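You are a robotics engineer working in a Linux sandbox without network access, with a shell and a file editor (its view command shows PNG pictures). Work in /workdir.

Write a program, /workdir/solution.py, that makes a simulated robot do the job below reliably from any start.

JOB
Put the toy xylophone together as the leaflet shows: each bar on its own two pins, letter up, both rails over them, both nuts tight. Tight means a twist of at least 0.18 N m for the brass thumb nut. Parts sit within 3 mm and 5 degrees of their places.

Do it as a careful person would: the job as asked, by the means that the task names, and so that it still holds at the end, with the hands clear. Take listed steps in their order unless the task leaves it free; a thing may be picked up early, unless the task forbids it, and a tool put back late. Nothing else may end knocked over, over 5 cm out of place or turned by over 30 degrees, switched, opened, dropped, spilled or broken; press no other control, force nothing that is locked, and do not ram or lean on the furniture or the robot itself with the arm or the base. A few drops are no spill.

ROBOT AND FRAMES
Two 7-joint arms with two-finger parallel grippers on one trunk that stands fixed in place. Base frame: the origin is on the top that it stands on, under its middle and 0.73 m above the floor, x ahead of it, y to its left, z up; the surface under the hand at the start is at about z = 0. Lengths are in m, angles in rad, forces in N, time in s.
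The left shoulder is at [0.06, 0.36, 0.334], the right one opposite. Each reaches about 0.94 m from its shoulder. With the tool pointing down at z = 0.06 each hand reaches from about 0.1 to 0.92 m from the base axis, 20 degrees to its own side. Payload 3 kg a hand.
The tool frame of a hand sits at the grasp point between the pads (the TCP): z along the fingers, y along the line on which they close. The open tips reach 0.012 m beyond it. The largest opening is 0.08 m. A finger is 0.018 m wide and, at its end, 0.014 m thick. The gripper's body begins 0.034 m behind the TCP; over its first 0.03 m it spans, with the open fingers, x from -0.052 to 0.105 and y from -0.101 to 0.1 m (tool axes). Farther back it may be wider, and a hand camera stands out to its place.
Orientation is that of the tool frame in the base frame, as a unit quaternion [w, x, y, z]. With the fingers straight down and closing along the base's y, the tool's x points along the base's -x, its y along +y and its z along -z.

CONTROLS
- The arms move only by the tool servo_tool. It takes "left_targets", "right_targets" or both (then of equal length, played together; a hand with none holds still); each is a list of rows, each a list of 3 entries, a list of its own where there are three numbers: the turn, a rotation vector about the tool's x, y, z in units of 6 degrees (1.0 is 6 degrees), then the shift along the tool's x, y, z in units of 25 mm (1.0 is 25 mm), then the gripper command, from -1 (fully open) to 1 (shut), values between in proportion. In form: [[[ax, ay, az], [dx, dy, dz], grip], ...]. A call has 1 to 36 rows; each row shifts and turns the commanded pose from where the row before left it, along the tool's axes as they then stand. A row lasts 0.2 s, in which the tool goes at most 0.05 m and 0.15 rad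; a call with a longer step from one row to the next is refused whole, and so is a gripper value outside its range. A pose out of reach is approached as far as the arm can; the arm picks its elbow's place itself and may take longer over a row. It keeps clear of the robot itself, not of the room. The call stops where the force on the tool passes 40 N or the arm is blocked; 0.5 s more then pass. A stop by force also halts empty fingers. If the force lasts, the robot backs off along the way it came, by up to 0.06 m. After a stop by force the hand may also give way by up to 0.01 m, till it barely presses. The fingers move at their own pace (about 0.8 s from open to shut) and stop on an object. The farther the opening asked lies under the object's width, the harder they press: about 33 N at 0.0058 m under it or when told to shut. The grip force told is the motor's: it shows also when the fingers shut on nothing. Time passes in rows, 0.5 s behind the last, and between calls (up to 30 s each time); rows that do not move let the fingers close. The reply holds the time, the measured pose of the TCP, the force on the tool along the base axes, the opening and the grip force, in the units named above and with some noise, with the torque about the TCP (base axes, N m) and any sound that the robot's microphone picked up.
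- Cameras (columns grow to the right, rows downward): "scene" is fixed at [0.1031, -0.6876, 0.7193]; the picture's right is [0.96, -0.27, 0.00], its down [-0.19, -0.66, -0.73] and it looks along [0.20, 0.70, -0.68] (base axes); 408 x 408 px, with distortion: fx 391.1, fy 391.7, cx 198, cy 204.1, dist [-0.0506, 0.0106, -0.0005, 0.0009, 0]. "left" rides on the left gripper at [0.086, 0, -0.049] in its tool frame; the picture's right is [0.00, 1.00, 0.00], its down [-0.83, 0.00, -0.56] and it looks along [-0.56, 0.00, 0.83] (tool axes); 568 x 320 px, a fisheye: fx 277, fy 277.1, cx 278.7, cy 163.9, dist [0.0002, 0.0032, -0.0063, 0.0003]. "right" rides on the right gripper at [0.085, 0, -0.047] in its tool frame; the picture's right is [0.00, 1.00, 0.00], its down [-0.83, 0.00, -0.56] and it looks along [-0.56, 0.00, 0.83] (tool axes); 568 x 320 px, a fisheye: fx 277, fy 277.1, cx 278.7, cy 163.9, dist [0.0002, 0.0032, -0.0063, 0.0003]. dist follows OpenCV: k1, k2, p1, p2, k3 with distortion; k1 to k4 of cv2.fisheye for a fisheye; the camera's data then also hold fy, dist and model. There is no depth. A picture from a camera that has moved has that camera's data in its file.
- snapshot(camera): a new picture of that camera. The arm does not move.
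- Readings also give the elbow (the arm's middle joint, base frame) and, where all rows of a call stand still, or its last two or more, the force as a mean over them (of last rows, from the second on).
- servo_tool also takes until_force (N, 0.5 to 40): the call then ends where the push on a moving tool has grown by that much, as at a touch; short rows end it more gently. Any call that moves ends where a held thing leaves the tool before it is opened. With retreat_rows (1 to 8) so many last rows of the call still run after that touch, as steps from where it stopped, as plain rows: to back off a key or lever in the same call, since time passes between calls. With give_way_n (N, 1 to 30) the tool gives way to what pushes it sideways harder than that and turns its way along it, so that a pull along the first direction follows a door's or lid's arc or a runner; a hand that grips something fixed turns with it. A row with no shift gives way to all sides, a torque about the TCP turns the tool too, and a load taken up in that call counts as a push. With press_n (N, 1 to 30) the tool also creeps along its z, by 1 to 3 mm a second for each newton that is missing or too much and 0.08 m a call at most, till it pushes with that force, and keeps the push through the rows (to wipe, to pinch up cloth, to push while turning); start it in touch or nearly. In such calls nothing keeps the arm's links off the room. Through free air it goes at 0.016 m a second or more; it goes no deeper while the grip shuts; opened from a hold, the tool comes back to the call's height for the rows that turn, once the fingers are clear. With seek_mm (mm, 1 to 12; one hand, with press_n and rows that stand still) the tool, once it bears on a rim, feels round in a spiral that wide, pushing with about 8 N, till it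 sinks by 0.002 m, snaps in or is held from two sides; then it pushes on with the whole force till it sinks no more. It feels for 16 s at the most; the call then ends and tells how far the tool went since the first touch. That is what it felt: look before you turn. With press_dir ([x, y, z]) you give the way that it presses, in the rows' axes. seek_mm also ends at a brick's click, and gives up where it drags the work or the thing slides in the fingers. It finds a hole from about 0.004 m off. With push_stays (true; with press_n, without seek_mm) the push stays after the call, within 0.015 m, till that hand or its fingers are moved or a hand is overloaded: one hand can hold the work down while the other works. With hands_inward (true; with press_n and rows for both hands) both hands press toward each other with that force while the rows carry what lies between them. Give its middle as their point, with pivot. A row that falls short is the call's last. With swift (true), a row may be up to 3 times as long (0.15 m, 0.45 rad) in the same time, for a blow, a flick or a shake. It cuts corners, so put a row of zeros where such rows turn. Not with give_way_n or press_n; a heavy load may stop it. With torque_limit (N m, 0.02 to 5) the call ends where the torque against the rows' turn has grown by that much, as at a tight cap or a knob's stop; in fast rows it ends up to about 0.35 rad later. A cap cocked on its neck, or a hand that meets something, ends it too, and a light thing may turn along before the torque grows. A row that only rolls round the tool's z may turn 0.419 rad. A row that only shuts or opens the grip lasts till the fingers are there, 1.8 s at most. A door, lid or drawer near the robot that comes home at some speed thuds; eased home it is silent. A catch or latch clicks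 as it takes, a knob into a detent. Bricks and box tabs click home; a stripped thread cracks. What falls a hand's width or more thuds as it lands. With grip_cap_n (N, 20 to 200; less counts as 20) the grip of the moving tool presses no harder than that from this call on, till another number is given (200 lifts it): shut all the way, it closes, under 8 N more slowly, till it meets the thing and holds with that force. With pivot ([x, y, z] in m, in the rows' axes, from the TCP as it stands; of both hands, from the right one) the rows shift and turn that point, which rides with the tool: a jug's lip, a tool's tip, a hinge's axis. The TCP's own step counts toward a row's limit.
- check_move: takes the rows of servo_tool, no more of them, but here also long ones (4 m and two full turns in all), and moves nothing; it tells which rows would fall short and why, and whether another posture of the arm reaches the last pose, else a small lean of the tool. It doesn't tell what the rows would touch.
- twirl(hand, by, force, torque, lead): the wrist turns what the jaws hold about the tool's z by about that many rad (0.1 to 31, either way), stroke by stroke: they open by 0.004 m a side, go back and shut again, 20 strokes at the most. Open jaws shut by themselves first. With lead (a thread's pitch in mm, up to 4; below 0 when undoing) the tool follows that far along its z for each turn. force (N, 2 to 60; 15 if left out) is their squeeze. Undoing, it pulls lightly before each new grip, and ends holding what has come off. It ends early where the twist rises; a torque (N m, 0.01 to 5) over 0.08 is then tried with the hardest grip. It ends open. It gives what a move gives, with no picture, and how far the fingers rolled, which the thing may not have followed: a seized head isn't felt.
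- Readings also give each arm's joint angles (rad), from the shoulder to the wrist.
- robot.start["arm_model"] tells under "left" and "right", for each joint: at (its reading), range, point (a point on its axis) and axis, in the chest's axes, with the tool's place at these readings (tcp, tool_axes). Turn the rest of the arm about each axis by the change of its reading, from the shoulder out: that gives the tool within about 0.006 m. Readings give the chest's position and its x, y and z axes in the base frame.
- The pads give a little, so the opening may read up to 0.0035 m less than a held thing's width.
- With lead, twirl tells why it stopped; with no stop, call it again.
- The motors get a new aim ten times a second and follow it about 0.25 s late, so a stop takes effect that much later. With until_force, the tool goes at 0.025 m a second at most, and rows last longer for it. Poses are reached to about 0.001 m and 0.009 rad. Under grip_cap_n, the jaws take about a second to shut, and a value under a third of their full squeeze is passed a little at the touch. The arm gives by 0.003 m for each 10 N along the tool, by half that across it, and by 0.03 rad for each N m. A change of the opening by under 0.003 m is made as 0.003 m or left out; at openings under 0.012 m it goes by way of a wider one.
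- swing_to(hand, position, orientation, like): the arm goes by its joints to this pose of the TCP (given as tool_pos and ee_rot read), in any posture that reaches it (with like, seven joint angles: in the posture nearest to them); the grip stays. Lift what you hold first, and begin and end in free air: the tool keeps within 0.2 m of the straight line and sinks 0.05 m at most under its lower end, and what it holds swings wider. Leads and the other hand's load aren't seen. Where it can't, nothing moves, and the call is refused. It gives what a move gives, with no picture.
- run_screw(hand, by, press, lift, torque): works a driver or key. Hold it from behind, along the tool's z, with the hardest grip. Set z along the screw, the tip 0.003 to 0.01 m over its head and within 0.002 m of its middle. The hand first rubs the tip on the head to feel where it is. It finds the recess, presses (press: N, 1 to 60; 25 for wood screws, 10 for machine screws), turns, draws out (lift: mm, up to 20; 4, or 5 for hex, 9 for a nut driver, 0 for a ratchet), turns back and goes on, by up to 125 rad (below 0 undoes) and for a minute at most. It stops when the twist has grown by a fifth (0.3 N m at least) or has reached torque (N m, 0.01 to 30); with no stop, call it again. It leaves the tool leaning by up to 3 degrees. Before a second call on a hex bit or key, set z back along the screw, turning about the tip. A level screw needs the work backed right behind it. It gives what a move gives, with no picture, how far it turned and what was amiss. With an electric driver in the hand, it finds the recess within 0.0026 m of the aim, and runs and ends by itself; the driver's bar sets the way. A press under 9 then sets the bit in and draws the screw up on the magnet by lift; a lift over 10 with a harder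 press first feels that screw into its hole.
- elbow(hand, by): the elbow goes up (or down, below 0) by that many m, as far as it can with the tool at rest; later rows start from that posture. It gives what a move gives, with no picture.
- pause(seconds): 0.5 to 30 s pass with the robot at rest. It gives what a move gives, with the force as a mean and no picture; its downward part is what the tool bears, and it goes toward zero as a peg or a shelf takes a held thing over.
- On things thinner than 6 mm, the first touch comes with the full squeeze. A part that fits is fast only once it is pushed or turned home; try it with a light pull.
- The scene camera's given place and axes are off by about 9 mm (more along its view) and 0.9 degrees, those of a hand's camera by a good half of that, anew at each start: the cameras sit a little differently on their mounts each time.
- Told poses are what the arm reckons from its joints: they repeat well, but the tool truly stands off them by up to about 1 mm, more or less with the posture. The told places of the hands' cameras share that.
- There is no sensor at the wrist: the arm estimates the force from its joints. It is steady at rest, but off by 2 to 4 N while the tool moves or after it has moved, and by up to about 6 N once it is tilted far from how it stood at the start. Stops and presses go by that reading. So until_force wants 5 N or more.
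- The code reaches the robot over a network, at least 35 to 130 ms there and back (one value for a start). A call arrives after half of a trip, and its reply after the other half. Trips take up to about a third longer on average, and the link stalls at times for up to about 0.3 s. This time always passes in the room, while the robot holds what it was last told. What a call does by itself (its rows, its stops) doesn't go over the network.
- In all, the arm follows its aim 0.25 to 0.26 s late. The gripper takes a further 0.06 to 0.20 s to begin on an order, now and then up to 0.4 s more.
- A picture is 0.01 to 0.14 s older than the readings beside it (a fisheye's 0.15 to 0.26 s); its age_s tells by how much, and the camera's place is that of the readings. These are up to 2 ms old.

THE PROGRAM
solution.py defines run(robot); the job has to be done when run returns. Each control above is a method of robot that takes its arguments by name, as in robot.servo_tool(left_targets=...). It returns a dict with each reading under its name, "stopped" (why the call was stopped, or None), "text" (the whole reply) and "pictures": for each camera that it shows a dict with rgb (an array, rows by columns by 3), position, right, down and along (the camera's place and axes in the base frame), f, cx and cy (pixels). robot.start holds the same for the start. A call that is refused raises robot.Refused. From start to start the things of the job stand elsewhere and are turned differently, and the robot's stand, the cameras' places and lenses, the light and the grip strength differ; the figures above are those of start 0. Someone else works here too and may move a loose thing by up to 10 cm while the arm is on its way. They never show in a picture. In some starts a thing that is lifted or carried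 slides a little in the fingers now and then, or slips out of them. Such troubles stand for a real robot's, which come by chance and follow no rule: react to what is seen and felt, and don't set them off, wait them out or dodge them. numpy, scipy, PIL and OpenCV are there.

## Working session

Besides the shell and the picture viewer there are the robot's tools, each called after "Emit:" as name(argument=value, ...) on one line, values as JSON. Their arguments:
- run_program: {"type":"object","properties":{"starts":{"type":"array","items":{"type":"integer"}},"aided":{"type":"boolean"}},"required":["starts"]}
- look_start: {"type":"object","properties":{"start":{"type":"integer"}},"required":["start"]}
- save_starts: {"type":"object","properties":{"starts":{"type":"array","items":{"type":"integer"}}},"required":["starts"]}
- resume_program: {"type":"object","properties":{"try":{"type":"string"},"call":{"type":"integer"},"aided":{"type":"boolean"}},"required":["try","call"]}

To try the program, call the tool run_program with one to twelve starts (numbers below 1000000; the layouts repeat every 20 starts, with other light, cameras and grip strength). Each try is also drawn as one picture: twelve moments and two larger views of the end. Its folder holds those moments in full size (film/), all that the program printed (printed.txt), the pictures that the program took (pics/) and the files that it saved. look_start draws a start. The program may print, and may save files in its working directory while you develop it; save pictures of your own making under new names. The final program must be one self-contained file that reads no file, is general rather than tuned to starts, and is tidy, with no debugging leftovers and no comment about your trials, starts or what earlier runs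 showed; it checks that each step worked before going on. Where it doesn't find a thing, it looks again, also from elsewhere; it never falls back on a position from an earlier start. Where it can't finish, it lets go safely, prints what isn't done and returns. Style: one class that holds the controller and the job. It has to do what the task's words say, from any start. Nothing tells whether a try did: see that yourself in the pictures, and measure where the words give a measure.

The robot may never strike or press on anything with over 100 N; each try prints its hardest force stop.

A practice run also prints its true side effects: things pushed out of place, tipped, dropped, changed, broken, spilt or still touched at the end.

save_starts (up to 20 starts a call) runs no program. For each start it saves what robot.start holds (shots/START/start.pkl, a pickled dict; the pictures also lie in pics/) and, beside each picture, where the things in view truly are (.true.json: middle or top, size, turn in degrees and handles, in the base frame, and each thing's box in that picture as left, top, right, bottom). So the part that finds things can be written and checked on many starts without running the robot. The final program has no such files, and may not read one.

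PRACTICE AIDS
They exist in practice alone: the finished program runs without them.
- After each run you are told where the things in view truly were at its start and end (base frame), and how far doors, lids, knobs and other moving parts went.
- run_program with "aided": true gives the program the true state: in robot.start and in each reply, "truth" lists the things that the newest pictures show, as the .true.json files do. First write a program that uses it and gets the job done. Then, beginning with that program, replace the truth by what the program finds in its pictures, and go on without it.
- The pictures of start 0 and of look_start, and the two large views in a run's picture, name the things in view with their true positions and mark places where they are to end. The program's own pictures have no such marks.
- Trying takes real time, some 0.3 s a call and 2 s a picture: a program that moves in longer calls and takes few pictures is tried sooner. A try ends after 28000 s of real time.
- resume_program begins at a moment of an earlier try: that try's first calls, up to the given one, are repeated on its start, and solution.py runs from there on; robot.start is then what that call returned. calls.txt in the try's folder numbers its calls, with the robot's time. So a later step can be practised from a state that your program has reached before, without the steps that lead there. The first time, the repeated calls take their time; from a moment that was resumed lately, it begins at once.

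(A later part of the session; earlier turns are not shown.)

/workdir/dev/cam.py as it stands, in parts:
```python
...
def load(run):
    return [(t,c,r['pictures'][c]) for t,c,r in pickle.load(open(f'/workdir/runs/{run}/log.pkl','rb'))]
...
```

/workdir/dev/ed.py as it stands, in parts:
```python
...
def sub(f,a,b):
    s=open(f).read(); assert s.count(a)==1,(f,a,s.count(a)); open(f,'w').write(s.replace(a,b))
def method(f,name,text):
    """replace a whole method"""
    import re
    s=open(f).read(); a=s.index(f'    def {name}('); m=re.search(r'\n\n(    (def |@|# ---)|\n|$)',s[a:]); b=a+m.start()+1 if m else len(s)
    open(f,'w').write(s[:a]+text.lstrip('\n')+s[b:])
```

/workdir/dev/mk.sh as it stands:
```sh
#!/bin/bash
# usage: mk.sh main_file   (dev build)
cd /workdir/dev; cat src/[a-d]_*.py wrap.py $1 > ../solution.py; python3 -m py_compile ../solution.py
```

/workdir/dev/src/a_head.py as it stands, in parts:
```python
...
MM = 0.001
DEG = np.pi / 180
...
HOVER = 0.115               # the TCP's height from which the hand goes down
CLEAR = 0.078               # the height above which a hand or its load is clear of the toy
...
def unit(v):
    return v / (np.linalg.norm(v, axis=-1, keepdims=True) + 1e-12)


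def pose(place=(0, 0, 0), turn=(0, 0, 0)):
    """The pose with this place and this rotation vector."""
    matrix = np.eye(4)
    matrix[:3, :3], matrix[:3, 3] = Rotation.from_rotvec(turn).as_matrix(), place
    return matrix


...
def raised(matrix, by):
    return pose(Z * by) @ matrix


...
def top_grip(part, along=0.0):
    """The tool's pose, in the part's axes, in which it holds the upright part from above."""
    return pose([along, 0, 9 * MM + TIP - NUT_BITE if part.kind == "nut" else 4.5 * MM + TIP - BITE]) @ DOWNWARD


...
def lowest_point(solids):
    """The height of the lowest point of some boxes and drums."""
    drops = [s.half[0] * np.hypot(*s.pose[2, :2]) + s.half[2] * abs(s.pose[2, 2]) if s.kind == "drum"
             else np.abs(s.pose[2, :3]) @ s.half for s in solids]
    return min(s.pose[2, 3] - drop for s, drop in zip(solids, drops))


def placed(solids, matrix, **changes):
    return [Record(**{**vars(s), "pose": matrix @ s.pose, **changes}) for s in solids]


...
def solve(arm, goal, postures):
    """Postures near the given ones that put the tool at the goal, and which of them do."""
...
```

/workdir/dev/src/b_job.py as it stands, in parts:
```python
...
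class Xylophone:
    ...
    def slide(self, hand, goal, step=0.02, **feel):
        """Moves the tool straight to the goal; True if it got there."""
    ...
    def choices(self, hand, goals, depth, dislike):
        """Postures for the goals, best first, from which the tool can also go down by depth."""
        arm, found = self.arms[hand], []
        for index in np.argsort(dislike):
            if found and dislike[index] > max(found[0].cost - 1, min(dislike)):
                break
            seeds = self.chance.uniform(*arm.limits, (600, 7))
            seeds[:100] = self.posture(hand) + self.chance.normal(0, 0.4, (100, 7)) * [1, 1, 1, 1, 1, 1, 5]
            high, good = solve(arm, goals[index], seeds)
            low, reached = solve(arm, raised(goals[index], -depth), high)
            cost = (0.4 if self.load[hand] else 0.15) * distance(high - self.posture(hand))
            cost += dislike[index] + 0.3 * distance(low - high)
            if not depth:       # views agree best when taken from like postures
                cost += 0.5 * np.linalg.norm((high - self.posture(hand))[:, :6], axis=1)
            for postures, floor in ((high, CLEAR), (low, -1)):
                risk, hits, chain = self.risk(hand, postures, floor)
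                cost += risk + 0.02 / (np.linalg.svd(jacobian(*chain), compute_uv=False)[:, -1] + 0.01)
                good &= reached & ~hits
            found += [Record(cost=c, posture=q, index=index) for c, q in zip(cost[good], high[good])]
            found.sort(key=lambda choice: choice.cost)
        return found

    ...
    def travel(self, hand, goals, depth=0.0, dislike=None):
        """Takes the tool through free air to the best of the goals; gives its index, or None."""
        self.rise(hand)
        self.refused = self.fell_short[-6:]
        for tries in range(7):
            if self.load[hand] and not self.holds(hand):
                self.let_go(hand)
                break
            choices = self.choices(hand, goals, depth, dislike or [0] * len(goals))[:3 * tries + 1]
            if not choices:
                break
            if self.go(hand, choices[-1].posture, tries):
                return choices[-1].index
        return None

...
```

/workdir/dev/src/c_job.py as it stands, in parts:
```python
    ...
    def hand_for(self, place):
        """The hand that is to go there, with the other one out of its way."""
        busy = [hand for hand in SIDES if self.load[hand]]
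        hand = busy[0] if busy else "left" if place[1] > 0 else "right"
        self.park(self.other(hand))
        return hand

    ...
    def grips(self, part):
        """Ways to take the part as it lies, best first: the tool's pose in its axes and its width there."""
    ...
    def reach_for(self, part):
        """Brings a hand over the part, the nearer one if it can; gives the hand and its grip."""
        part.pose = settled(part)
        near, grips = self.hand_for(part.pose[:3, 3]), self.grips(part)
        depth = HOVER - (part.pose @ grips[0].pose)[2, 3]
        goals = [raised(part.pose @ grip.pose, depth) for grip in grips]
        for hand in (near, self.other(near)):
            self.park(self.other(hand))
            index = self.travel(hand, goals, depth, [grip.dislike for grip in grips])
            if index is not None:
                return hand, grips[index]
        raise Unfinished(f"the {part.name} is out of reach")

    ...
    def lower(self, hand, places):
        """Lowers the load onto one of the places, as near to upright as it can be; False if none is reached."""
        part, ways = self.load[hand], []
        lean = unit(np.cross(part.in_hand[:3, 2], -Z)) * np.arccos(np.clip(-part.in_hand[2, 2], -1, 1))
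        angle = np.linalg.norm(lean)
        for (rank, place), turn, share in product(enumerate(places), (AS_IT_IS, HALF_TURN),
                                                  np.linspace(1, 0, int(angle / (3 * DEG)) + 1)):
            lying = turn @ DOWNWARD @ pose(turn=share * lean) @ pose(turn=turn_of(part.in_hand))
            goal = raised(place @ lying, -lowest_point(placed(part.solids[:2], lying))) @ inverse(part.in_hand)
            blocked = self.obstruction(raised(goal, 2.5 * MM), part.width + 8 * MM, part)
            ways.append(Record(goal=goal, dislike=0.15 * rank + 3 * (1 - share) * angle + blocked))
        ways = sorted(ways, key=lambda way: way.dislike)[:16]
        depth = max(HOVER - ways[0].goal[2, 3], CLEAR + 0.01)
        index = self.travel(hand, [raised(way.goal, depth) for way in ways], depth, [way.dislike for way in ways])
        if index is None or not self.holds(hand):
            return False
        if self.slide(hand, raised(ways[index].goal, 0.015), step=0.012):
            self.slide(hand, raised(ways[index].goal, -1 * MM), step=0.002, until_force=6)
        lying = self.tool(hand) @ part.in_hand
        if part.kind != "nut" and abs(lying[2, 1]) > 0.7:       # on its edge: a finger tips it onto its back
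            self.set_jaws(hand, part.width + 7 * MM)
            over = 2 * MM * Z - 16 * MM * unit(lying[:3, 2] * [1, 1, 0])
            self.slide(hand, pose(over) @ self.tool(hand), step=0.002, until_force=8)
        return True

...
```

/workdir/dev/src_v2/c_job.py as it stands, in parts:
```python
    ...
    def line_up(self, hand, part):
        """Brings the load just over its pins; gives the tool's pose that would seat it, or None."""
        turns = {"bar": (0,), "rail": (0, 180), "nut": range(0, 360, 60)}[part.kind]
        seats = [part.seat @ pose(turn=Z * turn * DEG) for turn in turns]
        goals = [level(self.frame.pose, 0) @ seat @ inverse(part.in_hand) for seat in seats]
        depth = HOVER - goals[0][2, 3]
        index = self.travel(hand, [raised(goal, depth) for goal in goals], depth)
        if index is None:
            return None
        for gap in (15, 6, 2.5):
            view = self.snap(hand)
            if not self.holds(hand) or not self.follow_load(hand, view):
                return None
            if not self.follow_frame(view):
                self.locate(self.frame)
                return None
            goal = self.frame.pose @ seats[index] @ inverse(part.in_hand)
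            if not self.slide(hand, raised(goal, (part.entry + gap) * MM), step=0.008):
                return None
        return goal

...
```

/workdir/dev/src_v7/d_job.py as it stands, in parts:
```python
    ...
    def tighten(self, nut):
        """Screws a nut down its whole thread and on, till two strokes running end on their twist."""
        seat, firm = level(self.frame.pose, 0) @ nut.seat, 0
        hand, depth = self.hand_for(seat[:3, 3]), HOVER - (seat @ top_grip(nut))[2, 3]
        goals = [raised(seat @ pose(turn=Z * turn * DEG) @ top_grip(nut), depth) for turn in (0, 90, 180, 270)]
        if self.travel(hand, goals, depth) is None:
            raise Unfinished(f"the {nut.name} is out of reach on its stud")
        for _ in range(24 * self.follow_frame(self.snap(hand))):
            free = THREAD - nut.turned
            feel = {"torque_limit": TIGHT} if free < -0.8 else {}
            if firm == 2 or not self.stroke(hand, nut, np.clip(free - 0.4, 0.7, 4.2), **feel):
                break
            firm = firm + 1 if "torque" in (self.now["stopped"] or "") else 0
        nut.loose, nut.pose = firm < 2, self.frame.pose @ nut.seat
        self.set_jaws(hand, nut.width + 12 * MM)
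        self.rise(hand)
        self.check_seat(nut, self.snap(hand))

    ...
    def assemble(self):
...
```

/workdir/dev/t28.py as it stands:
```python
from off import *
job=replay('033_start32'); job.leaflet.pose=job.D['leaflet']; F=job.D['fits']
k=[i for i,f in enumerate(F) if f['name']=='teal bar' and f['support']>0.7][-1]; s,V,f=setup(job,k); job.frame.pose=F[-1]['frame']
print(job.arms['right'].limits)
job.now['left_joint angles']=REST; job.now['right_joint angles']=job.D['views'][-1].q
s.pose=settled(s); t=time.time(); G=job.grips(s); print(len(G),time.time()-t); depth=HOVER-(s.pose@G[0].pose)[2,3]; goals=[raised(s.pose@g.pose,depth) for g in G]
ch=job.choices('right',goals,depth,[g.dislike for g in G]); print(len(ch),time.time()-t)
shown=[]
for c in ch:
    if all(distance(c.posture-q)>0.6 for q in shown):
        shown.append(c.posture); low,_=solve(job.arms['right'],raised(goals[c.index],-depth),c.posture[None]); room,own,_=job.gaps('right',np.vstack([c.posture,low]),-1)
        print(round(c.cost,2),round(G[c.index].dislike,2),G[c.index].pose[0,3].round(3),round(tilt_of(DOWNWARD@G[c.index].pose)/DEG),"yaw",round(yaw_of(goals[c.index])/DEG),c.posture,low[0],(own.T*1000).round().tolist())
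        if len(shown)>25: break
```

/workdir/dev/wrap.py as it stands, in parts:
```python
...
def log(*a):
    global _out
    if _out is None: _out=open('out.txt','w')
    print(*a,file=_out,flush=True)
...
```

```bash
cd /workdir/dev; cp src_v7/a_head.py src/; cp src_v7/c_job.py src/; python3 - <<'E'
from ed import *
method(B,'rise','''
    def above(self, hand, tool, by):
        """The pose so much higher; near the shoulder, where the arm can't fold that far, also farther out."""
        out = (tool[:3, 3] - self.arms[hand].points[0]) * [1, 1, 0]
        return pose(Z * by + unit(out) * max(0, 0.24 - np.linalg.norm(out))) @ tool

    def rise(self, hand):
        """Lifts the tool, and with it the lowest end of its load, clear of the toy."""
        tool, part = self.tool(hand), self.load[hand]
        lacking = HOVER - tool[2, 3]
        if part:
            lacking = max(lacking, CLEAR + 0.01 - lowest_point(placed(part.solids[:1], tool @ part.in_hand)))
        if lacking > 5 * MM:
            high = self.above(hand, tool, lacking)
            if not np.allclose(high, raised(tool, lacking)):
                self.slide(hand, raised(tool, lacking / 2), step=0.012)
            self.slide(hand, high, step=0.012)
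''')
sub(B,'''"""Postures for the goals, best first, from which the tool can also go down by depth."""''','''"""Postures, best first, from which the tool can go down by depth to one of the goals."""''')
sub(B,'''            high, good = solve(arm, goals[index], seeds)
            low, reached = solve(arm, raised(goals[index], -depth), high)
''','''            high, good = solve(arm, self.above(hand, goals[index], depth) if depth else goals[index], seeds)
            low, reached = solve(arm, goals[index], high)
''')
sub(B,'''"""Takes the tool through free air to the best of the goals; gives its index, or None."""''','''"""Takes the tool through free air to the best goal, or depth above it; gives its index, or None."""''')
sub(C,'''        depth = HOVER - (part.pose @ grips[0].pose)[2, 3]
        goals = [raised(part.pose @ grip.pose, depth) for grip in grips]
''','''        goals = [part.pose @ grip.pose for grip in grips]
''')
sub(C,'''self.travel(hand, goals, depth, [grip.dislike for grip in grips])''','''self.travel(hand, goals, HOVER - goals[0][2, 3], [grip.dislike for grip in grips])''')
sub(C,'''[raised(way.goal, depth) for way in ways], depth''','''[way.goal for way in ways], depth''')
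sub(D,'''        depth = HOVER - goals[0][2, 3]
        index = self.travel(hand, [raised(goal, depth) for goal in goals], depth)
''','''        index = self.travel(hand, goals, HOVER - goals[0][2, 3])
''')
sub(D,'''        hand, depth = self.hand_for(seat[:3, 3]), HOVER - (seat @ top_grip(nut))[2, 3]
        goals = [raised(seat @ pose(turn=Z * turn * DEG) @ top_grip(nut), depth) for turn in (0, 90, 180, 270)]
        if self.travel(hand, goals, depth) is None:
''','''        hand = self.hand_for(seat[:3, 3])
        goals = [seat @ pose(turn=Z * turn * DEG) @ top_grip(nut) for turn in (0, 90, 180, 270)]
        if self.travel(hand, goals, HOVER - goals[0][2, 3]) is None:
''')
E
sed -i 's/goals=\[raised(s.pose@g.pose,depth) for g in G\]/goals=[s.pose@g.pose for g in G]/; s/raised(goals\[c.index\],-depth)/goals[c.index]/' t28.py; python3 t28.py; grep -n "travel(" src/*.py | cut -c1-170;  awk '/>put_on orange/{c++} c>=1' /workdir/runs/033_start21/out.txt | grep -v "TRUTH" | cut -c1-230 | head -14;  awk '/>put_on yellow/{c++} c>=1' /workdir/runs/033_start21/out.txt | grep -v "TRUTH" | cut -c1-230 | head -14
```

```text
[[-2.86 -1.73 -2.86  0.1  -2.86 -0.58 -3.65]
 [ 2.86  1.73  2.86  3.04  2.86  3.12  2.08]]
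30 0.31473779678344727
55 3.341766119003296
3.86 0.0 0.0 0 yaw -3 [-1.49  0.23  1.43  2.72  2.59 -0.44  0.5 ] [ 0.15  0.25 -0.07  2.92  2.51  0.03  0.77] [[102.0, 410.0, 61.0], [29.0, 325.0, 66.0]]
4.4 0.0 0.0 0 yaw -3 [ 1.06  0.29 -1.5   2.74 -2.47 -0.47 -0.99] [-0.6   0.25  0.06  2.91 -2.54  0.02 -1.09] [[102.0, 412.0, 32.0], [29.0, 356.0, 41.0]]
src/b_job.py:196:    def travel(self, hand, goals, depth=0.0, dislike=None):
src/b_job.py:252:        index = self.travel(hand, goals, dislike=[abs(more) / 15 + up / 0.04 for _, more, up in ways])
src/c_job.py:80:            if self.travel(hand, [pose(ends[0] + 0.17 * Z, Z * yaw) @ DOWNWARD for yaw in range(6)]) is not None:
src/c_job.py:171:            index = self.travel(hand, goals, HOVER - goals[0][2, 3], [grip.dislike for grip in grips])
src/c_job.py:262:        index = self.travel(hand, [way.goal for way in ways], depth, [way.dislike for way in ways])
src/c_job.py:289:        if self.travel(giver, [offer]) is None or not self.follow_load(giver, self.snap(giver)):
src/c_job.py:300:        index = self.travel(taker, [goal @ back for goal in goals])
src/d_job.py:13:        index = self.travel(hand, goals, HOVER - goals[0][2, 3])
src/d_job.py:98:        if self.travel(hand, goals, HOVER - goals[0][2, 3]) is None:
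>put_on orange bar t=150.6 n=100
  >pick orange bar t=150.6 n=100
    >reach_for orange bar t=150.6 n=100
       swing 0 tilt 29 29 0 rot 50 z 0.15 0.11 0.12 dev 0.02 [-1.1  0.   1.3  2.7  1.9  0.   0.7] [-0.4  0.2  0.7  0.2  0.7 -0.4  0.3] [ 233.  -294.9  115. ] err 0.16
       travel right 16 [ 255.6 -294.5  114.4] q [-1.2  0.3  1.8  2.8  2.5 -0.4 -2. ] risk [1.6] calls 11 cpu 7.4
     fit#64 v23 orange bar 0.95 [ 230.8 -295.    20. ] r[-0.  -0.2  1.2] d [ 1.1 -0.   1.7] r[-0.  -0.2 -0.1] 
     NOTE right hand out of reach, approached as far as the arm can row 4 (row 4: the arm would meet the robot's body; short by 0.01 m and 0.0 rad)
     slide False [ 257.2 -294.4   65.1] err [-0.1 -0.3 20.4] [-0.0, -0.13, 0.08] F [0.5, -0.8, 2.5] op 0.0377 q [-0.8  0.2  1.4  2.9  2.4 -0.3 -1.9]
     slide True [ 257.1 -294.7  115. ] err [ 0.5 -0.2  0. ] [-0.0, -0.0, -0.0] F [0.5, -1.3, -1.6] op 0.0377 q [-1.2  0.2  1.8  2.8  2.5 -0.4 -2. ]
  <pick None
  >measure orange bar t=184.3 n=119
     travel right 6 [ 252.3 -248.7  130.6] q [-0.5 -1.2  1.6  2.9  1.   1.4 -1.2] risk [0.7] calls 3 cpu 2.8
     swing 0 tilt 30 30 30 rot 40 z 0.13 0.13 0.13 dev 0.00 [-0.5 -1.2  1.6  2.9  1.   1.4 -1.2] [-0.4  0.  -0.  -0.1  0.   0.2  0.3] [ 277.3 -273.2  130.1] err 0.13
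     travel right 14 [ 276.5 -273.5  129.5] q [-0.8 -0.6  1.3  2.9  0.6  1.1 -0.5] risk [0.6] calls 7 cpu 3.8
>put_on yellow bar t=294.6 n=194
  >pick yellow bar t=294.6 n=194
    >reach_for yellow bar t=294.6 n=194
       swing 0 tilt 31 31 0 rot 55 z 0.15 0.11 0.11 dev 0.02 [-1.3  0.1  1.4  2.6  1.8  0.1  0.6] [-0.4  0.2  0.5  0.3  0.6 -0.5  0.3] [250.8 375.7 115. ] err 0.15
       travel left 16 [266.7 375.4 115. ] q [-1.6  0.3  1.8  2.8  2.5 -0.4 -2.4] risk [1.7] calls 11 cpu 7.0
     fit#95 v34 yellow bar 0.96 [242.3 376.   19.9] r[0.1 0.1 0.1] d [0.4 0.3 0.5] r[0.1 0.  0.1] 
     NOTE left hand out of reach, approached as far as the arm can row 4 (row 4: the arm would meet the robot's body; short by 0.01 m and 0.0 rad)
     slide False [267.6 376.   64.9] err [ 0.7 -0.1 20.9] [-0.11, 0.02, -0.06] F [0.0, 0.6, 0.4] op 0.0384 q [-1.2  0.2  1.4  2.9  2.3 -0.3 -2.2]
     slide True [268.3 375.9 115. ] err [ 0.5  0.6 -0.2] [0.23, 0.0, -0.0] F [-1.2, 0.8, -2.3] op 0.0384 q [-1.6  0.2  1.7  2.8  2.5 -0.4 -2.4]
  <pick None
  >measure yellow bar t=326.6 n=213
     travel left 11 [306.4 240.5 247.7] q [-0.6 -1.4  1.1  2.8  0.8  1.6  1.7] risk [0.5] calls 4 cpu 2.9
     swing 0 tilt 15 19 19 rot 56 z 0.25 0.20 0.20 dev 0.00 [-0.6 -1.4  1.1  2.8  0.8  1.6  1.7] [-0.5  0.1  0.2 -0.1  0.1  0.  -1.2] [356.4 281.8 201.9] err 1.21
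     travel left 14 [288.3 397.3 127.6] q [-1.5 -1.2  1.5  2.8  1.1  1.7 -0.7] risk [0.3] calls 6 cpu 5.1
```

```bash
cd /workdir/dev; cat > m12.py <<'E'
def main(job):
    job.nuts=[]; job.parts=job.bars+job.rails
    try: job.assemble()
    except (Unfinished, job.robot.Refused) as e: print('STOPPED',e); log('UNFINISHED',e)
E
./mk.sh m12.py
```

```text
(no output)
```

Emit:
run_program(starts=[32,21,52], aided=true)

```text
start 32: the program ran to its end; ended at 633 s after 468 calls; force stops 0; side effects: none; picture: runs/034_start32/film.png
truly, at the start (base frame, m): xylophone frame middle [0.26, -0.039, 0.035], turned -89.0 degrees; blue tone bar middle [0.242, 0.16, 0.021], turned -90.0 degrees; red tone bar middle [0.242, 0.21, 0.021], turned -90.0 degrees; pink tone bar middle [0.242, 0.26, 0.021], turned -90.0 degrees; yellow tone bar middle [0.242, 0.31, 0.021], turned -90.0 degrees; keeper rail middle [0.299, 0.36, 0.021], turned 0.0 degrees; green tone bar middle [0.234, -0.248, 0.021], turned -93.0 degrees; purple tone bar middle [0.231, -0.298, 0.021], turned -93.0 degrees; orange tone bar middle [0.228, -0.348, 0.021], turned -93.0 degrees; teal tone bar middle [0.225, -0.397, 0.021], turned -93.0 degrees; keeper rail middle [0.279, -0.451, 0.021], turned -3.0 degrees; brass thumb nut middle [0.431, 0.303, 0.017], turned 146.0 degrees; brass thumb nut middle [0.373, -0.25, 0.017], turned -151.0 degrees; xylophone leaflet middle [0.556, -0.038, 0.133], turned -89.0 degrees; window sash middle [0.802, -0.092, 0.685], turned to 0.0 degrees (shut 0.0, open 80.0); pale parts board middle [0.28, -0.351, 0.01], turned -93.0 degrees
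truly, at the end (base frame, m): xylophone frame middle [0.26, -0.04, 0.035], turned -89.0 degrees; blue tone bar middle [0.261, -0.093, 0.036], turned -88.0 degrees; red tone bar middle [0.257, 0.08, 0.036], turned -89.0 degrees; pink tone bar middle [0.264, -0.159, 0.036], turned -88.0 degrees; yellow tone bar middle [0.259, 0.013, 0.036], turned -89.0 degrees; keeper rail middle [0.225, -0.041, 0.053], turned 95.0 degrees; green tone bar middle [0.26, -0.019, 0.036], turned 91.0 degrees; purple tone bar middle [0.262, -0.126, 0.036], turned 92.0 degrees; orange tone bar middle [0.259, 0.047, 0.036], turned 91.0 degrees; teal tone bar middle [0.261, -0.06, 0.036], turned 91.0 degrees; keeper rail middle [0.295, -0.038, 0.053], turned -92.0 degrees; brass thumb nut middle [0.431, 0.303, 0.017], turned 146.0 degrees; brass thumb nut middle [0.373, -0.25, 0.017], turned -151.0 degrees; xylophone leaflet middle [0.556, -0.038, 0.133], turned -89.0 degrees; dark parts board middle [0.295, 0.26, 0.01], turned -90.0 degrees; buggy wing middle [0.4, 0.55, 0.043], turned -90.0 degrees
truly, parts that move: window sash turns from 0 (shut) to 80 (open) degrees: 0 at the start, 0 to 0 on the way, 0 at the end
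done: ['red', 'orange', 'yellow', 'green', 'teal', 'blue', 'purple', 'pink', 'keeper', 'keeper'] t 632.6 calls 468 pics 88 cpu 95 []

start 21: the program ran to its end; ended at 651 s after 463 calls; force stops 0; side effects: none; picture: runs/034_start21/film.png
truly, at the start (base frame, m): xylophone frame middle [0.264, 0.009, 0.035], turned -88.0 degrees; blue tone bar middle [0.243, 0.225, 0.021], turned -90.0 degrees; red tone bar middle [0.243, 0.275, 0.021], turned -90.0 degrees; pink tone bar middle [0.243, 0.325, 0.021], turned -90.0 degrees; yellow tone bar middle [0.243, 0.375, 0.021], turned -90.0 degrees; keeper rail middle [0.3, 0.425, 0.021], turned 0.0 degrees; green tone bar middle [0.229, -0.195, 0.021], turned -89.0 degrees; purple tone bar middle [0.23, -0.245, 0.021], turned -89.0 degrees; orange tone bar middle [0.231, -0.295, 0.021], turned -89.0 degrees; teal tone bar middle [0.232, -0.345, 0.021], turned -89.0 degrees; keeper rail middle [0.29, -0.394, 0.021], turned 1.0 degrees; brass thumb nut middle [0.405, 0.32, 0.017], turned 151.0 degrees; brass thumb nut middle [0.348, -0.301, 0.017], turned 15.0 degrees; xylophone leaflet middle [0.573, -0.001, 0.133], turned -92.0 degrees; pale parts board middle [0.283, -0.294, 0.01], turned -89.0 degrees; window sash middle [0.802, -0.043, 0.685], turned to 0.0 degrees (shut 0.0, open 80.0)
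truly, at the end (base frame, m): xylophone frame middle [0.264, 0.009, 0.035], turned -88.0 degrees; blue tone bar middle [0.266, -0.045, 0.036], turned -88.0 degrees; red tone bar middle [0.261, 0.128, 0.036], turned -88.0 degrees; pink tone bar middle [0.268, -0.11, 0.036], turned -88.0 degrees; yellow tone bar middle [0.263, 0.062, 0.036], turned -88.0 degrees; keeper rail middle [0.229, 0.007, 0.053], turned 95.0 degrees; green tone bar middle [0.264, 0.029, 0.036], turned -89.0 degrees; purple tone bar middle [0.268, -0.077, 0.036], turned -88.0 degrees; orange tone bar middle [0.261, 0.095, 0.036], turned -88.0 degrees; teal tone bar middle [0.265, -0.011, 0.036], turned -88.0 degrees; keeper rail middle [0.299, 0.01, 0.053], turned -92.0 degrees; brass thumb nut middle [0.405, 0.32, 0.017], turned 151.0 degrees; brass thumb nut middle [0.348, -0.301, 0.017], turned 15.0 degrees; xylophone leaflet middle [0.573, -0.001, 0.133], turned -92.0 degrees; pale parts board middle [0.283, -0.294, 0.01], turned -89.0 degrees; dark parts board middle [0.295, 0.325, 0.01], turned -90.0 degrees
truly, parts that move: window sash turns from 0 (shut) to 80 (open) degrees: 0 at the start, 0 to 0 on the way, 0 at the end
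done: ['red', 'orange', 'yellow', 'green', 'teal', 'blue', 'purple', 'pink', 'keeper', 'keeper'] t 650.9 calls 463 pics 88 cpu 83 []

start 52: the program ran to its end; ended at 654 s after 464 calls; force stops 0; side effects: none; picture: runs/034_start52/film.png
truly, at the start (base frame, m): xylophone frame middle [0.26, -0.039, 0.035], turned -89.0 degrees; blue tone bar middle [0.242, 0.16, 0.021], turned -90.0 degrees; red tone bar middle [0.242, 0.21, 0.021], turned -90.0 degrees; pink tone bar middle [0.242, 0.26, 0.021], turned -90.0 degrees; yellow tone bar middle [0.242, 0.31, 0.021], turned -90.0 degrees; keeper rail middle [0.299, 0.36, 0.021], turned 0.0 degrees; green tone bar middle [0.234, -0.248, 0.021], turned -93.0 degrees; purple tone bar middle [0.231, -0.298, 0.021], turned -93.0 degrees; orange tone bar middle [0.228, -0.348, 0.021], turned -93.0 degrees; teal tone bar middle [0.225, -0.397, 0.021], turned -93.0 degrees; keeper rail middle [0.279, -0.451, 0.021], turned -3.0 degrees; brass thumb nut middle [0.431, 0.303, 0.017], turned 146.0 degrees; brass thumb nut middle [0.373, -0.25, 0.017], turned -151.0 degrees; xylophone leaflet middle [0.556, -0.038, 0.133], turned -89.0 degrees; pale parts board middle [0.28, -0.351, 0.01], turned -93.0 degrees; window handle middle [0.729, 0.057, 0.644], turned to 0.0 degrees (shut 0.0, open 90.0)
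truly, at the end (base frame, m): xylophone frame middle [0.26, -0.039, 0.035], turned -89.0 degrees; blue tone bar middle [0.261, -0.092, 0.036], turned -89.0 degrees; red tone bar middle [0.258, 0.081, 0.036], turned -89.0 degrees; pink tone bar middle [0.263, -0.158, 0.036], turned -89.0 degrees; yellow tone bar middle [0.259, 0.015, 0.036], turned -89.0 degrees; keeper rail middle [0.226, -0.04, 0.053], turned 94.0 degrees; green tone bar middle [0.259, -0.019, 0.036], turned 91.0 degrees; purple tone bar middle [0.262, -0.126, 0.036], turned 92.0 degrees; orange tone bar middle [0.259, 0.047, 0.036], turned 91.0 degrees; teal tone bar middle [0.26, -0.06, 0.036], turned 91.0 degrees; keeper rail middle [0.295, -0.038, 0.053], turned -92.0 degrees; brass thumb nut middle [0.431, 0.303, 0.017], turned 146.0 degrees; brass thumb nut middle [0.373, -0.25, 0.017], turned -151.0 degrees; xylophone leaflet middle [0.556, -0.038, 0.133], turned -89.0 degrees; dark parts board middle [0.295, 0.26, 0.01], turned -90.0 degrees; pale parts board middle [0.28, -0.351, 0.01], turned -93.0 degrees
truly, parts that move: window handle turns from 0 (shut) to 90 (open) degrees: 0 at the start, 0 to 0 on the way, 0 at the end
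done: ['red', 'orange', 'yellow', 'green', 'teal', 'blue', 'purple', 'pink', 'keeper', 'keeper'] t 654.3 calls 464 pics 88 cpu 94 []
```

```bash
cd /workdir/dev; for s in 32 21 52; do python3 sum2.py 034_start$s | cut -c1-200 | tr '\n' ';'; echo; grep -n "NOTE\|slide False\|swing 0\|NEAR" ../runs/034_start$s/out.txt | cut -c1-210; done; awk '/>put_on teal/{c++} c>=1' /workdir/runs/034_start32/out.txt | grep -v "TRUTH" | cut -c1-230 | head -14
```

```text
== 034_start32; LOCATE-frame;45 red: pick placed;85 orange: pick placed;125 yellow: pick placed;165 green: pick placed;205 teal: pick placed;244 blue: pick placed;282 purple: pick placed;321 pink: pick placed |inspect;415 keeper: pick placed;454 keeper: pick placed |inspect |inspect;
== 034_start21; LOCATE-frame;45 red: pick placed;84 orange: pick placed;123 yellow: pick placed;162 green: pick placed;201 teal: pick placed;240 blue: pick placed;280 purple: pick placed;319 pink: pick placed |inspect;413 keeper: pick placed;451 keeper: pick placed |inspect |inspect;
== 034_start52; LOCATE-frame;45 red: pick placed;84 orange: pick placed;124 yellow: pick placed;164 green: pick placed;203 teal: pick placed;242 blue: pick placed;280 purple: pick placed;319 pink: pick placed |inspect;412 keeper: pick placed;451 keeper: pick placed |inspect |inspect;
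>put_on teal bar t=309.1 n=222
  >pick teal bar t=309.1 n=222
    >reach_for teal bar t=309.1 n=222
       travel right 1 [ 293.8 -416.2  114.6] q [-1.4  0.2  1.3  2.7  2.7 -0.4  0.4] risk [1.2] calls 3 cpu 3.1
     fit#90 v44 teal bar 0.97 [ 223.9 -397.4   18.7] r[  0.9   0.  176.5] d [ 0.8 -2.1  2. ] r[ 0.  -0.6 -0.1] 
     slide True [ 224.4 -397.4   63.7] err [-0.5  0.1 -0.4] [-0.13, 0.1, 0.26] F [1.1, -0.9, 0.3] op 0.0382 q [-0.9  0.1  1.   3.   2.4 -0.2  0.9]
     fit#91 v45 teal bar 0.97 [ 225.3 -397.7   19.9] r[  0.3   0.2 176.5] d [-1.4  0.2  1.2] r[ 0.1  0.4 -0. ] 
     slide True [ 225.3 -397.7   29.9] err [ 0.9 -0.2  0.5] [-0.11, 0.3, -0.16] F [-0.1, -1.4, 1.3] op 0.0382 q [ 0.2  0.2 -0.   2.9  2.4  0.   0.9]
     slide True [ 226.  -398.    72.8] err [0.2 0.5 0.7] [-0.23, 0.12, 0.12] F [-0.9, -0.1, -2.2] op 0.0234 q [-1.   0.1  1.   2.9  2.7 -0.2  0.5]
     slide True [ 294.1 -413.6  115. ] err [-0.8 -0.1  0. ] [-0.11, 0.0, 0.0] F [-0.8, 0.3, -1.8] op 0.0234 q [-1.4  0.2  1.3  2.7  2.7 -0.4  0.3]
     fit#92 v46 teal bar 0.91 [ 292.7 -414.1  104.5] r[  0.3  -0.4 176. ] d [ 0.7  0.3 -0.6] r[ 0.1  0.  -0.3] 
  <pick right
  >place right teal bar t=333.0 n=237
    >line_up right teal bar t=333.0 n=237
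```

```bash
cd /workdir/dev; sed -n 530,668p ../runs/033_start20/out.txt | grep -v "swing" | cut -c1-250 | grep -v "^ *fit#.*v[0-9]* thumb nut 0.[0-5]" | awk '!/fit#/ || NR>34' | head -90
```

```text
<survey None
>put_on thumb nut t=662.3 n=478
  >measure thumb nut t=662.3 n=478
     travel left 0 [454.  305.8 124.5] q [-0.1 -0.   0.2  2.7 -0.   0.4  1.3] risk [0.4] calls 2 cpu 0.5
      TRUTH [('frame', [0.266, 0.02, 0.035], 0, 6.0), ('nut', [0.453, 0.306, 0.017], 0, 60.0), ('nut', [0.497, -0.283, 0.009], 0, 113.0)]
     travel left 0 [453.5 304.1 124.6] q [-0.  -0.   0.2  2.7  0.   0.4 -0.3] risk [0.2] calls 1 cpu 0.5
      TRUTH [('frame', [0.266, 0.02, 0.035], 0, 6.0), ('nut', [0.453, 0.306, 0.017], 0, 60.0), ('nut', [0.497, -0.283, 0.009], 0, 113.0)]
     travel left 8 [452.1 303.5 124.4] q [-0.  -0.   0.2  2.7  0.   0.4 -1. ] risk [0.2] calls 1 cpu 0.4
      TRUTH [('frame', [0.266, 0.02, 0.035], 0, 6.0), ('nut', [0.453, 0.306, 0.017], 0, 60.0), ('nut', [0.497, -0.283, 0.009], 0, 113.0)]
  <measure True
  >pick thumb nut t=676.5 n=489
    >reach_for thumb nut t=676.5 n=489
       travel left 2 [452.2 306.5 115.2] q [-1.3 -1.   1.7  2.6  1.4  1.1 -1.5] risk [0.1] calls 3 cpu 1.1
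      TRUTH [('frame', [0.266, 0.02, 0.035], 0, 6.0), ('nut', [0.453, 0.306, 0.017], 0, 60.0), ('nut', [0.497, -0.283, 0.009], 0, 113.0)]
     slide True [452.4 306.2  62. ] err [ 0.1  0.  -0.8] [-0.11, 0.04, 0.33] F [1.6, 0.3, 2.1] op 0.0386 q [-1.5 -1.1  1.8  2.6  1.5  1.  -1.6]
      TRUTH [('frame', [0.266, 0.02, 0.035], 0, 6.0), ('nut', [0.453, 0.306, 0.017], 0, 60.0), ('nut', [0.497, -0.283, 0.009], 0, 113.0)]
     slide True [451.8 306.3  28.1] err [-0.4  0.1  0.2] [-0.11, 0.04, -0.28] F [-0.9, 0.9, 0.7] op 0.0386 q [-1.5 -1.1  1.9  2.6  1.6  1.  -1.6]
     slide True [451.3 306.4 115. ] err [ 0.  -0.1 -0.9] [0.0, -0.0, -0.0] F [1.2, -0.2, -1.8] op 0.025 q [-1.3 -1.   1.7  2.6  1.3  1.1 -1.5]
      TRUTH [('frame', [0.266, 0.02, 0.035], 0, 6.0), ('nut', [0.453, 0.306, 0.103], 0, 60.0), ('nut', [0.497, -0.283, 0.009], 0, 113.0)]
     fit#230 v98 thumb nut 0.88 [451.7 306.1 103.7] r[-0.1  0.3 -0.3] d [ 0.3 -0.1  0.2] r[ 0.   0.3 -0. ] 
  <pick left
  >place left thumb nut t=697.3 n=503
    >line_up left thumb nut t=697.3 n=503
       travel left 5 [268.3 -12.3 114.9] q [-0.6 -0.6  1.8  2.6  1.   0.7 -1.4] risk [0.3] calls 3 cpu 1.9
      TRUTH [('frame', [0.266, 0.02, 0.035], 0, 6.0), ('nut', [0.269, -0.015, 0.097], 2, 6.0), ('nut', [0.497, -0.283, 0.009], 0, 113.0)]
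       fit#241 v99 frame 0.83 [264.6  21.1   0.2] r[ 0. -0.  6.] d [-0.5 -0.4  0.2] r[ 0. -0.  0.] 
       slide True [268.1 -13.1 103.5] err [ 0.2 -0.8  0.8] [0.04, -0.12, -0.08] F [0.9, 1.0, -1.5] op 0.0246 q [-0.7 -0.6  1.9  2.6  1.   0.7 -1.4]
      TRUTH [('frame', [0.266, 0.02, 0.035], 0, 6.0), ('nut', [0.269, -0.016, 0.086], 2, 6.0), ('nut', [0.497, -0.283, 0.009], 0, 113.0)]
       fit#252 v100 frame 0.74 [264.7  21.1   0.1] r[ 0.  -0.1  6. ] d [ 0.1 -0.   0.1] r[ 0.  -0.1 -0. ] 
       STOP servo_tool stopped in row 3 (left hand): the force on the tool changed by as much as was asked; the commanded pose now li
       slide False [268.2 -13.1  94.3] err [0.8 0.  1.6] [-0.35, 0.18, -0.01] F [-0.4, -1.2, 1.1] op 0.0246 q [-0.7 -0.6  1.9  2.6  1.1  0.7 -1.4]
    <line_up None
    >line_up left thumb nut t=709.2 n=512
       slide True [269.  -13.1 115. ] err [-0.5 -0.1 -0.1] [0.0, -0.0, 0.0] F [0.1, -0.8, -0.7] op 0.0246 q [-0.6 -0.6  1.8  2.6  1.   0.7 -1.4]
       travel left 5 [268.4 -13.4 114.8] q [-0.6 -0.5  1.8  2.6  1.   0.7 -1.3] risk [0.3] calls 2 cpu 1.4
      TRUTH [('frame', [0.266, 0.02, 0.035], 0, 6.0), ('nut', [0.269, -0.016, 0.097], 2, 6.0), ('nut', [0.497, -0.283, 0.009], 0, 113.0)]
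    <line_up None
    >set_down left t=713.4 n=516
       travel left 0 [343.   59.  224.3] q [-0.7 -0.6  1.4  2.4  0.8  1.3  0.2] risk [0.] calls 3 cpu 0.8
      TRUTH [('frame', [0.266, 0.02, 0.035], 0, 6.0), ('nut', [0.339, 0.059, 0.207], 18, 105.0), ('nut', [0.497, -0.283, 0.009], 0, 113.0)]
      >lower left  t=719.9 n=521
         travel left 0 [396.5 163.5 114.8] q [-1.  -0.9  1.6  2.7  1.6  1.2 -2.2] risk [0.4] calls 3 cpu 3.5
         slide True [396.3 163.3  36.3] err [-0.3  0.3  0.3] [0.23, 0.13, 0.06] F [-1.5, -0.1, 1.3] op 0.0246 q [-1.2 -1.   1.9  2.6  1.8  1.1 -2.3]
         STOP servo_tool stopped in row 8 (left hand): the force on the tool changed by as much as was asked; the commanded pose now li
         slide False [396.3 163.3  20.3] err [0.5 0.1 6.5] [0.23, 0.13, 0.06] F [-1.5, -0.6, 0.7] op 0.0246 q [-1.2 -1.   1.9  2.6  1.9  1.1 -2.4]
      <lower True
       slide True [396.8 163.4 115. ] err [-1.3  0.6 -0.3] [-0.0, 0.16, -0.03] F [-0.4, -1.7, -0.9] op 0.0324 q [-1.  -0.9  1.6  2.7  1.6  1.1 -2.2]
    <set_down None
  <place False
  >measure thumb nut t=738.8 n=528
     travel left 0 [396.5 166.8 124.5] q [-0.9 -0.4  1.6  2.7  0.9  0.6  1.1] risk [0.2] calls 8 cpu 0.9
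      TRUTH [('frame', [0.266, 0.02, 0.035], 0, 6.0), ('nut', [0.397, 0.152, 0.009], 0, 16.0), ('nut', [0.497, -0.283, 0.009], 0, 113.0)]
     travel left 8 [396.7 165.6 124.1] q [-0.9 -0.5  1.6  2.7  0.9  0.6  0.3] risk [0.1] calls 1 cpu 0.4
      TRUTH [('frame', [0.266, 0.02, 0.035], 0, 6.0), ('nut', [0.397, 0.152, 0.009], 0, 16.0), ('nut', [0.497, -0.283, 0.009], 0, 113.0)]
     travel left 8 [395.8 163.8 124.4] q [-0.9 -0.5  1.6  2.7  0.9  0.6 -1.3] risk [0.1] calls 1 cpu 0.4
      TRUTH [('frame', [0.266, 0.02, 0.035], 0, 6.0), ('nut', [0.397, 0.152, 0.009], 0, 16.0), ('nut', [0.497, -0.283, 0.009], 0, 113.0)]
     fit#259 v103 thumb nut 0.94 [396.1 152.6   8.7] r[0.2 0.3 0. ] d [ 0.1 -0.3 -1. ] r[0.2 0.3 0. ] 
     fit#260 v103 thumb nut 0.79 [395.8 152.1  14.8] r[ -0.3 174.9   7.9] d [ 0.2 -0.7 -0.1] r[-5.2 -4.9 -0.2] 
     fit#261 v103 thumb nut 0.95 [395.9 152.6   8.8] r[0.2 2.7 0.3] d [ 2.1 -0.3 -0.2] r[  0.1 -38.3   0.4] 
     fit#262 v103 thumb nut 0.94 [395.9 152.5   8.8] r[ 0.   2.5 29.7] d [ 2.  -0.2 -0.3] r[  0.8 -38.6  -0.1] 
     fit#263 v103 thumb nut 0.94 [396.  152.4   8.7] r[-0.3  2.1 60.2] d [ 2.  -0.2 -0.4] r[  0.6 -39.1   0.4] 
     fit#264 v103 thumb nut 0.94 [396.1 152.4   8.7] r[-0.7  1.6 90.8] d [ 2.  -0.1 -0.4] r[  0.3 -39.6   0.9] 
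     fit#265 v103 thumb nut 0.94 [396.3 152.4   8.7] r[ -1.9   1.1 121.1] d [ 1.9  0.  -0.5] r[ -0.4 -39.2   1.1] 
     fit#266 v103 thumb nut 0.93 [396.4 152.4   8.6] r[ -2.8   0.8 150.9] d [ 2.   0.2 -0.5] r[ -0.3 -38.9   0.9] 
     fit#267 v103 thumb nut 0.94 [396.4 152.5   8.6] r[   3.5    0.2 -178.6] d [ 2.1  0.4 -0.4] r[ -0.6 -38.8   1.2] 
     fit#268 v103 thumb nut 0.91 [396.5 152.7   8.6] r[   5.7    1.9 -149.7] d [ 2.2  0.4 -0.4] r[ -0.3 -36.6   0.1] 
     fit#269 v103 thumb nut 0.94 [396.2 152.8   8.7] r[   2.6    2.5 -120.6] d [ 2.3  0.1 -0.1] r[ -0.4 -38.1  -0.9] 
     fit#270 v103 thumb nut 0.94 [396.  152.8   8.8] r[  1.8   2.3 -91.5] d [ 2.3 -0.  -0. ] r[  0.2 -38.4  -1.5] 
     fit#271 v103 thumb nut 0.93 [395.9 152.8   8.8] r[  1.1   2.9 -60.6] d [ 2.2 -0.2 -0. ] r[ -0.2 -38.   -0.8] 
     fit#272 v103 thumb nut 0.93 [395.8 152.7   8.9] r[  0.6   3.  -30.1] d [ 2.1 -0.3 -0.1] r[ -0.2 -38.   -0.1] 
     fit#279 v103 thumb nut 0.62 [398.6 152.9  10.8] r[  89.8    1.5 -155.7] d [ 1.4 -0.  -0. ] r[ -0.9 -30.   -0.5] 
  <measure True
```

```bash
cd /workdir/dev; sed -n 566,625p ../runs/033_start20/out.txt | grep "fit#.*thumb" | cut -c1-150 | sed -n 3,30p; sed -n 758,850p ../runs/033_start20/out.txt | grep -v "swing" | cut -c1-250 | sed -n '34,62p' | grep -v "fit#.*0\.[0-5]"
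```

```text
     fit#230 v98 thumb nut 0.88 [451.7 306.1 103.7] r[-0.1  0.3 -0.3] d [ 0.3 -0.1  0.2] r[ 0.   0.3 -0. ] 
       fit#231 v99 thumb nut 0.24 [267.8 -11.4 103.7] r[  0.1  -0.2 -54.1] d [-1.3  0.3 -1. ] r[-0.  -0.1 -0. ] 
       fit#232 v99 thumb nut 0.24 [267.8 -11.4 103.7] r[  0.1  -0.2 -54.1] d [-1.3  0.3 -1. ] r[-0.  -0.1 -0. ] 
       fit#233 v99 thumb nut 0.24 [268.1  -9.8 104.2] r[ 10.    3.  -53.9] d [-1.1  0.2 -0.7] r[-0. -0. -0.] 
       fit#234 v99 thumb nut 0.20 [267.4 -13.  103.5] r[ -9.8  -3.4 -54. ] d [-1.7  0.5 -1.1] r[-0.  -0.1 -0. ] 
       fit#235 v99 thumb nut 0.49 [268.   -6.6 103.9] r[ 19.7   5.9 -53.5] d [-2.2  0.4 -2. ] r[-0.  -0.4 -0. ] 
       fit#236 v99 thumb nut 0.21 [266.2 -14.  104.3] r[-19.7  -6.7 -53.6] d [-2.7  0.2 -0.4] r[-0.  -0.2 -0. ] 
       fit#237 v99 thumb nut 0.29 [269.8  -8.  105.1] r[ 29.6   9.2 -52.7] d [ 1.   0.1 -0.5] r[-0.  -0.3 -0. ] 
       fit#238 v99 thumb nut 0.16 [265.7 -16.  105.5] r[-29.6  -9.9 -52.9] d [-2.5 -0.3  0.1] r[ 0.  -0.2  0. ] 
       fit#239 v99 thumb nut 0.38 [270.8  -4.6 104. ] r[ 44.1  13.6 -51.2] d [ 2.  -0.3 -3.1] r[-0.  -0.7  0. ] 
       fit#240 v99 thumb nut 0.27 [266.7 -19.4 107.6] r[-44.3 -14.6 -51.4] d [-0.6 -0.1  0. ] r[ 0.  -0.1  0. ] 
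       fit#242 v100 thumb nut 0.19 [267.8 -12.7  92.8] r[  0.1  -0.2 -54.1] d [-1.6  0.4 -1.2] r[-0. -0. -0.] 
       fit#243 v100 thumb nut 0.19 [267.8 -12.7  92.8] r[  0.1  -0.2 -54.1] d [-1.6  0.4 -1.2] r[-0. -0. -0.] 
       fit#244 v100 thumb nut 0.23 [268.2 -11.2  93.3] r[ 10.    3.1 -53.9] d [-1.1  0.2 -1. ] r[-0. -0.  0.] 
       fit#245 v100 thumb nut 0.18 [267.4 -14.3  92.7] r[ -9.8  -3.3 -54. ] d [-1.9  0.6 -1.3] r[-0. -0. -0.] 
       fit#246 v100 thumb nut 0.40 [268.   -8.2  93.2] r[ 20.1   6.8 -53.3] d [-2.1  0.2 -2.1] r[-0.   0.5  0. ] 
       fit#247 v100 thumb nut 0.09 [268.4 -18.1  94.8] r[-19.6  -6.5 -53.6] d [ 0.7  0.2 -0.1] r[-0. -0.  0.] 
       fit#248 v100 thumb nut 0.22 [270.   -9.4  94.3] r[ 29.5   9.1 -52.8] d [ 1.   0.1 -0.8] r[-0.  -0.4  0. ] 
       fit#249 v100 thumb nut 0.23 [267.  -19.   95.8] r[-29.6  -9.9 -52.9] d [-0.4 -0.5  0.2] r[ 0.  -0.2 -0. ] 
       fit#250 v100 thumb nut 0.12 [270.5  -7.4  95.8] r[ 44.6  14.4 -50.9] d [ 1.4  0.1 -0.5] r[ 0.   0.2 -0. ] 
       fit#251 v100 thumb nut 0.25 [266.4 -20.5  96.8] r[-44.3 -14.6 -51.4] d [-1.2 -0.1  0. ] r[ 0.  -0.1  0. ] 
       fit#253 v101 thumb nut 0.20 [267.9 -12.2 103.6] r[ -0.4  -0.1 -54. ] d [-1.6  0.3 -1. ] r[-0.  -0.1 -0. ] 
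       fit#254 v101 thumb nut 0.20 [267.9 -12.2 103.6] r[ -0.4  -0.1 -54. ] d [-1.6  0.3 -1. ] r[-0.  -0.1 -0. ] 
       fit#255 v101 thumb nut 0.24 [268.2 -10.6 104.2] r[  9.5   3.1 -53.9] d [-1.4  0.1 -0.7] r[-0.  -0.1 -0. ] 
       fit#256 v101 thumb nut 0.18 [267.3 -13.6 103.5] r[-10.3  -3.3 -53.9] d [-2.2  0.5 -1. ] r[-0.  -0.1 -0. ] 
       fit#257 v101 thumb nut 0.52 [268.1  -7.4 103.9] r[ 19.2   6.1 -53.4] d [-2.5  0.4 -2. ] r[-0.  -0.3 -0. ] 
  <measure True
  >pick thumb nut t=963.8 n=681
    >reach_for thumb nut t=963.8 n=681
       travel right 5 [ 495.6 -283.   115.5] q [-1.4  1.   1.4  2.5 -1.3  1.1  0.2] risk [0.1] calls 2 cpu 1.4
      TRUTH [('frame', [0.266, 0.02, 0.035], 0, 6.0), ('nut', [0.269, -0.014, 0.066], 0, -63.0), ('nut', [0.497, -0.283, 0.009], 0, 113.0)]
     slide True [ 495.3 -283.5   56.5] err [-0.5 -0.4 -0.9] [-0.04, 0.11, 0.03] F [-0.2, 1.0, 0.7] op 0.0402 q [-1.2  1.1  1.3  2.4 -1.4  1.   0.3]
      TRUTH [('frame', [0.266, 0.02, 0.035], 0, 6.0), ('nut', [0.269, -0.014, 0.066], 0, -63.0), ('nut', [0.571, -0.335, 0.009], 0, 112.0)]
     slide True [ 494.8 -284.2  115. ] err [-0.3  0.5  0.4] [-0.0, 0.0, -0.0] F [-0.1, 0.1, 0.7] op 0.0402 q [-1.4  1.   1.4  2.5 -1.3  1.1  0.2]
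  <pick None
  >measure thumb nut t=981.6 n=690
     travel right 0 [ 496.2 -281.7  125.1] q [-1.4  1.   1.5  2.5 -1.3  1.1 -0.1] risk [0.] calls 1 cpu 0.4
      TRUTH [('frame', [0.266, 0.02, 0.035], 0, 6.0), ('nut', [0.269, -0.014, 0.066], 0, -63.0), ('nut', [0.571, -0.335, 0.009], 0, 112.0)]
     travel right 8 [ 496.7 -282.7  125. ] q [-1.4  0.9  1.4  2.5 -1.2  1.   0.6] risk [0.] calls 1 cpu 0.5
      TRUTH [('frame', [0.266, 0.02, 0.035], 0, 6.0), ('nut', [0.269, -0.014, 0.066], 0, -63.0), ('nut', [0.571, -0.335, 0.009], 0, 112.0)]
     travel right 0 [ 494.3 -284.6  125.1] q [-1.4  0.9  1.4  2.5 -1.2  1.  -3.3] risk [0.5] calls 2 cpu 0.6
      TRUTH [('frame', [0.266, 0.02, 0.035], 0, 6.0), ('nut', [0.269, -0.014, 0.066], 0, -63.0), ('nut', [0.571, -0.335, 0.009], 0, 112.0)]
  <measure False
  >locate thumb nut t=996.1 n=700
     travel right 8 [ 485.  -283.2  264.2] q [-1.7  1.1  1.9  2.7 -1.3  1.1 -2.1] risk [0.1] calls 1 cpu 0.5
      TRUTH [('frame', [0.266, 0.02, 0.035], 0, 6.0), ('nut', [0.269, -0.014, 0.066], 0, -63.0), ('nut', [0.571, -0.335, 0.009], 0, 112.0)]
    >measure thumb nut t=1001.1 n=703
       travel right 2 [ 546.4 -381.7  148.8] q [-1.6  1.1  1.4  2.4 -1.2  0.9 -0.5] risk [0.3] calls 1 cpu 1.4
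      TRUTH [('frame', [0.266, 0.02, 0.035], 0, 6.0), ('nut', [0.269, -0.014, 0.066], 0, -63.0), ('nut', [0.571, -0.335, 0.009], 0, 112.0)]
       travel right 8 [ 569.2 -334.4  125.2] q [-1.3  1.   1.3  2.3 -1.2  1.   0.4] risk [0.2] calls 1 cpu 0.5
```

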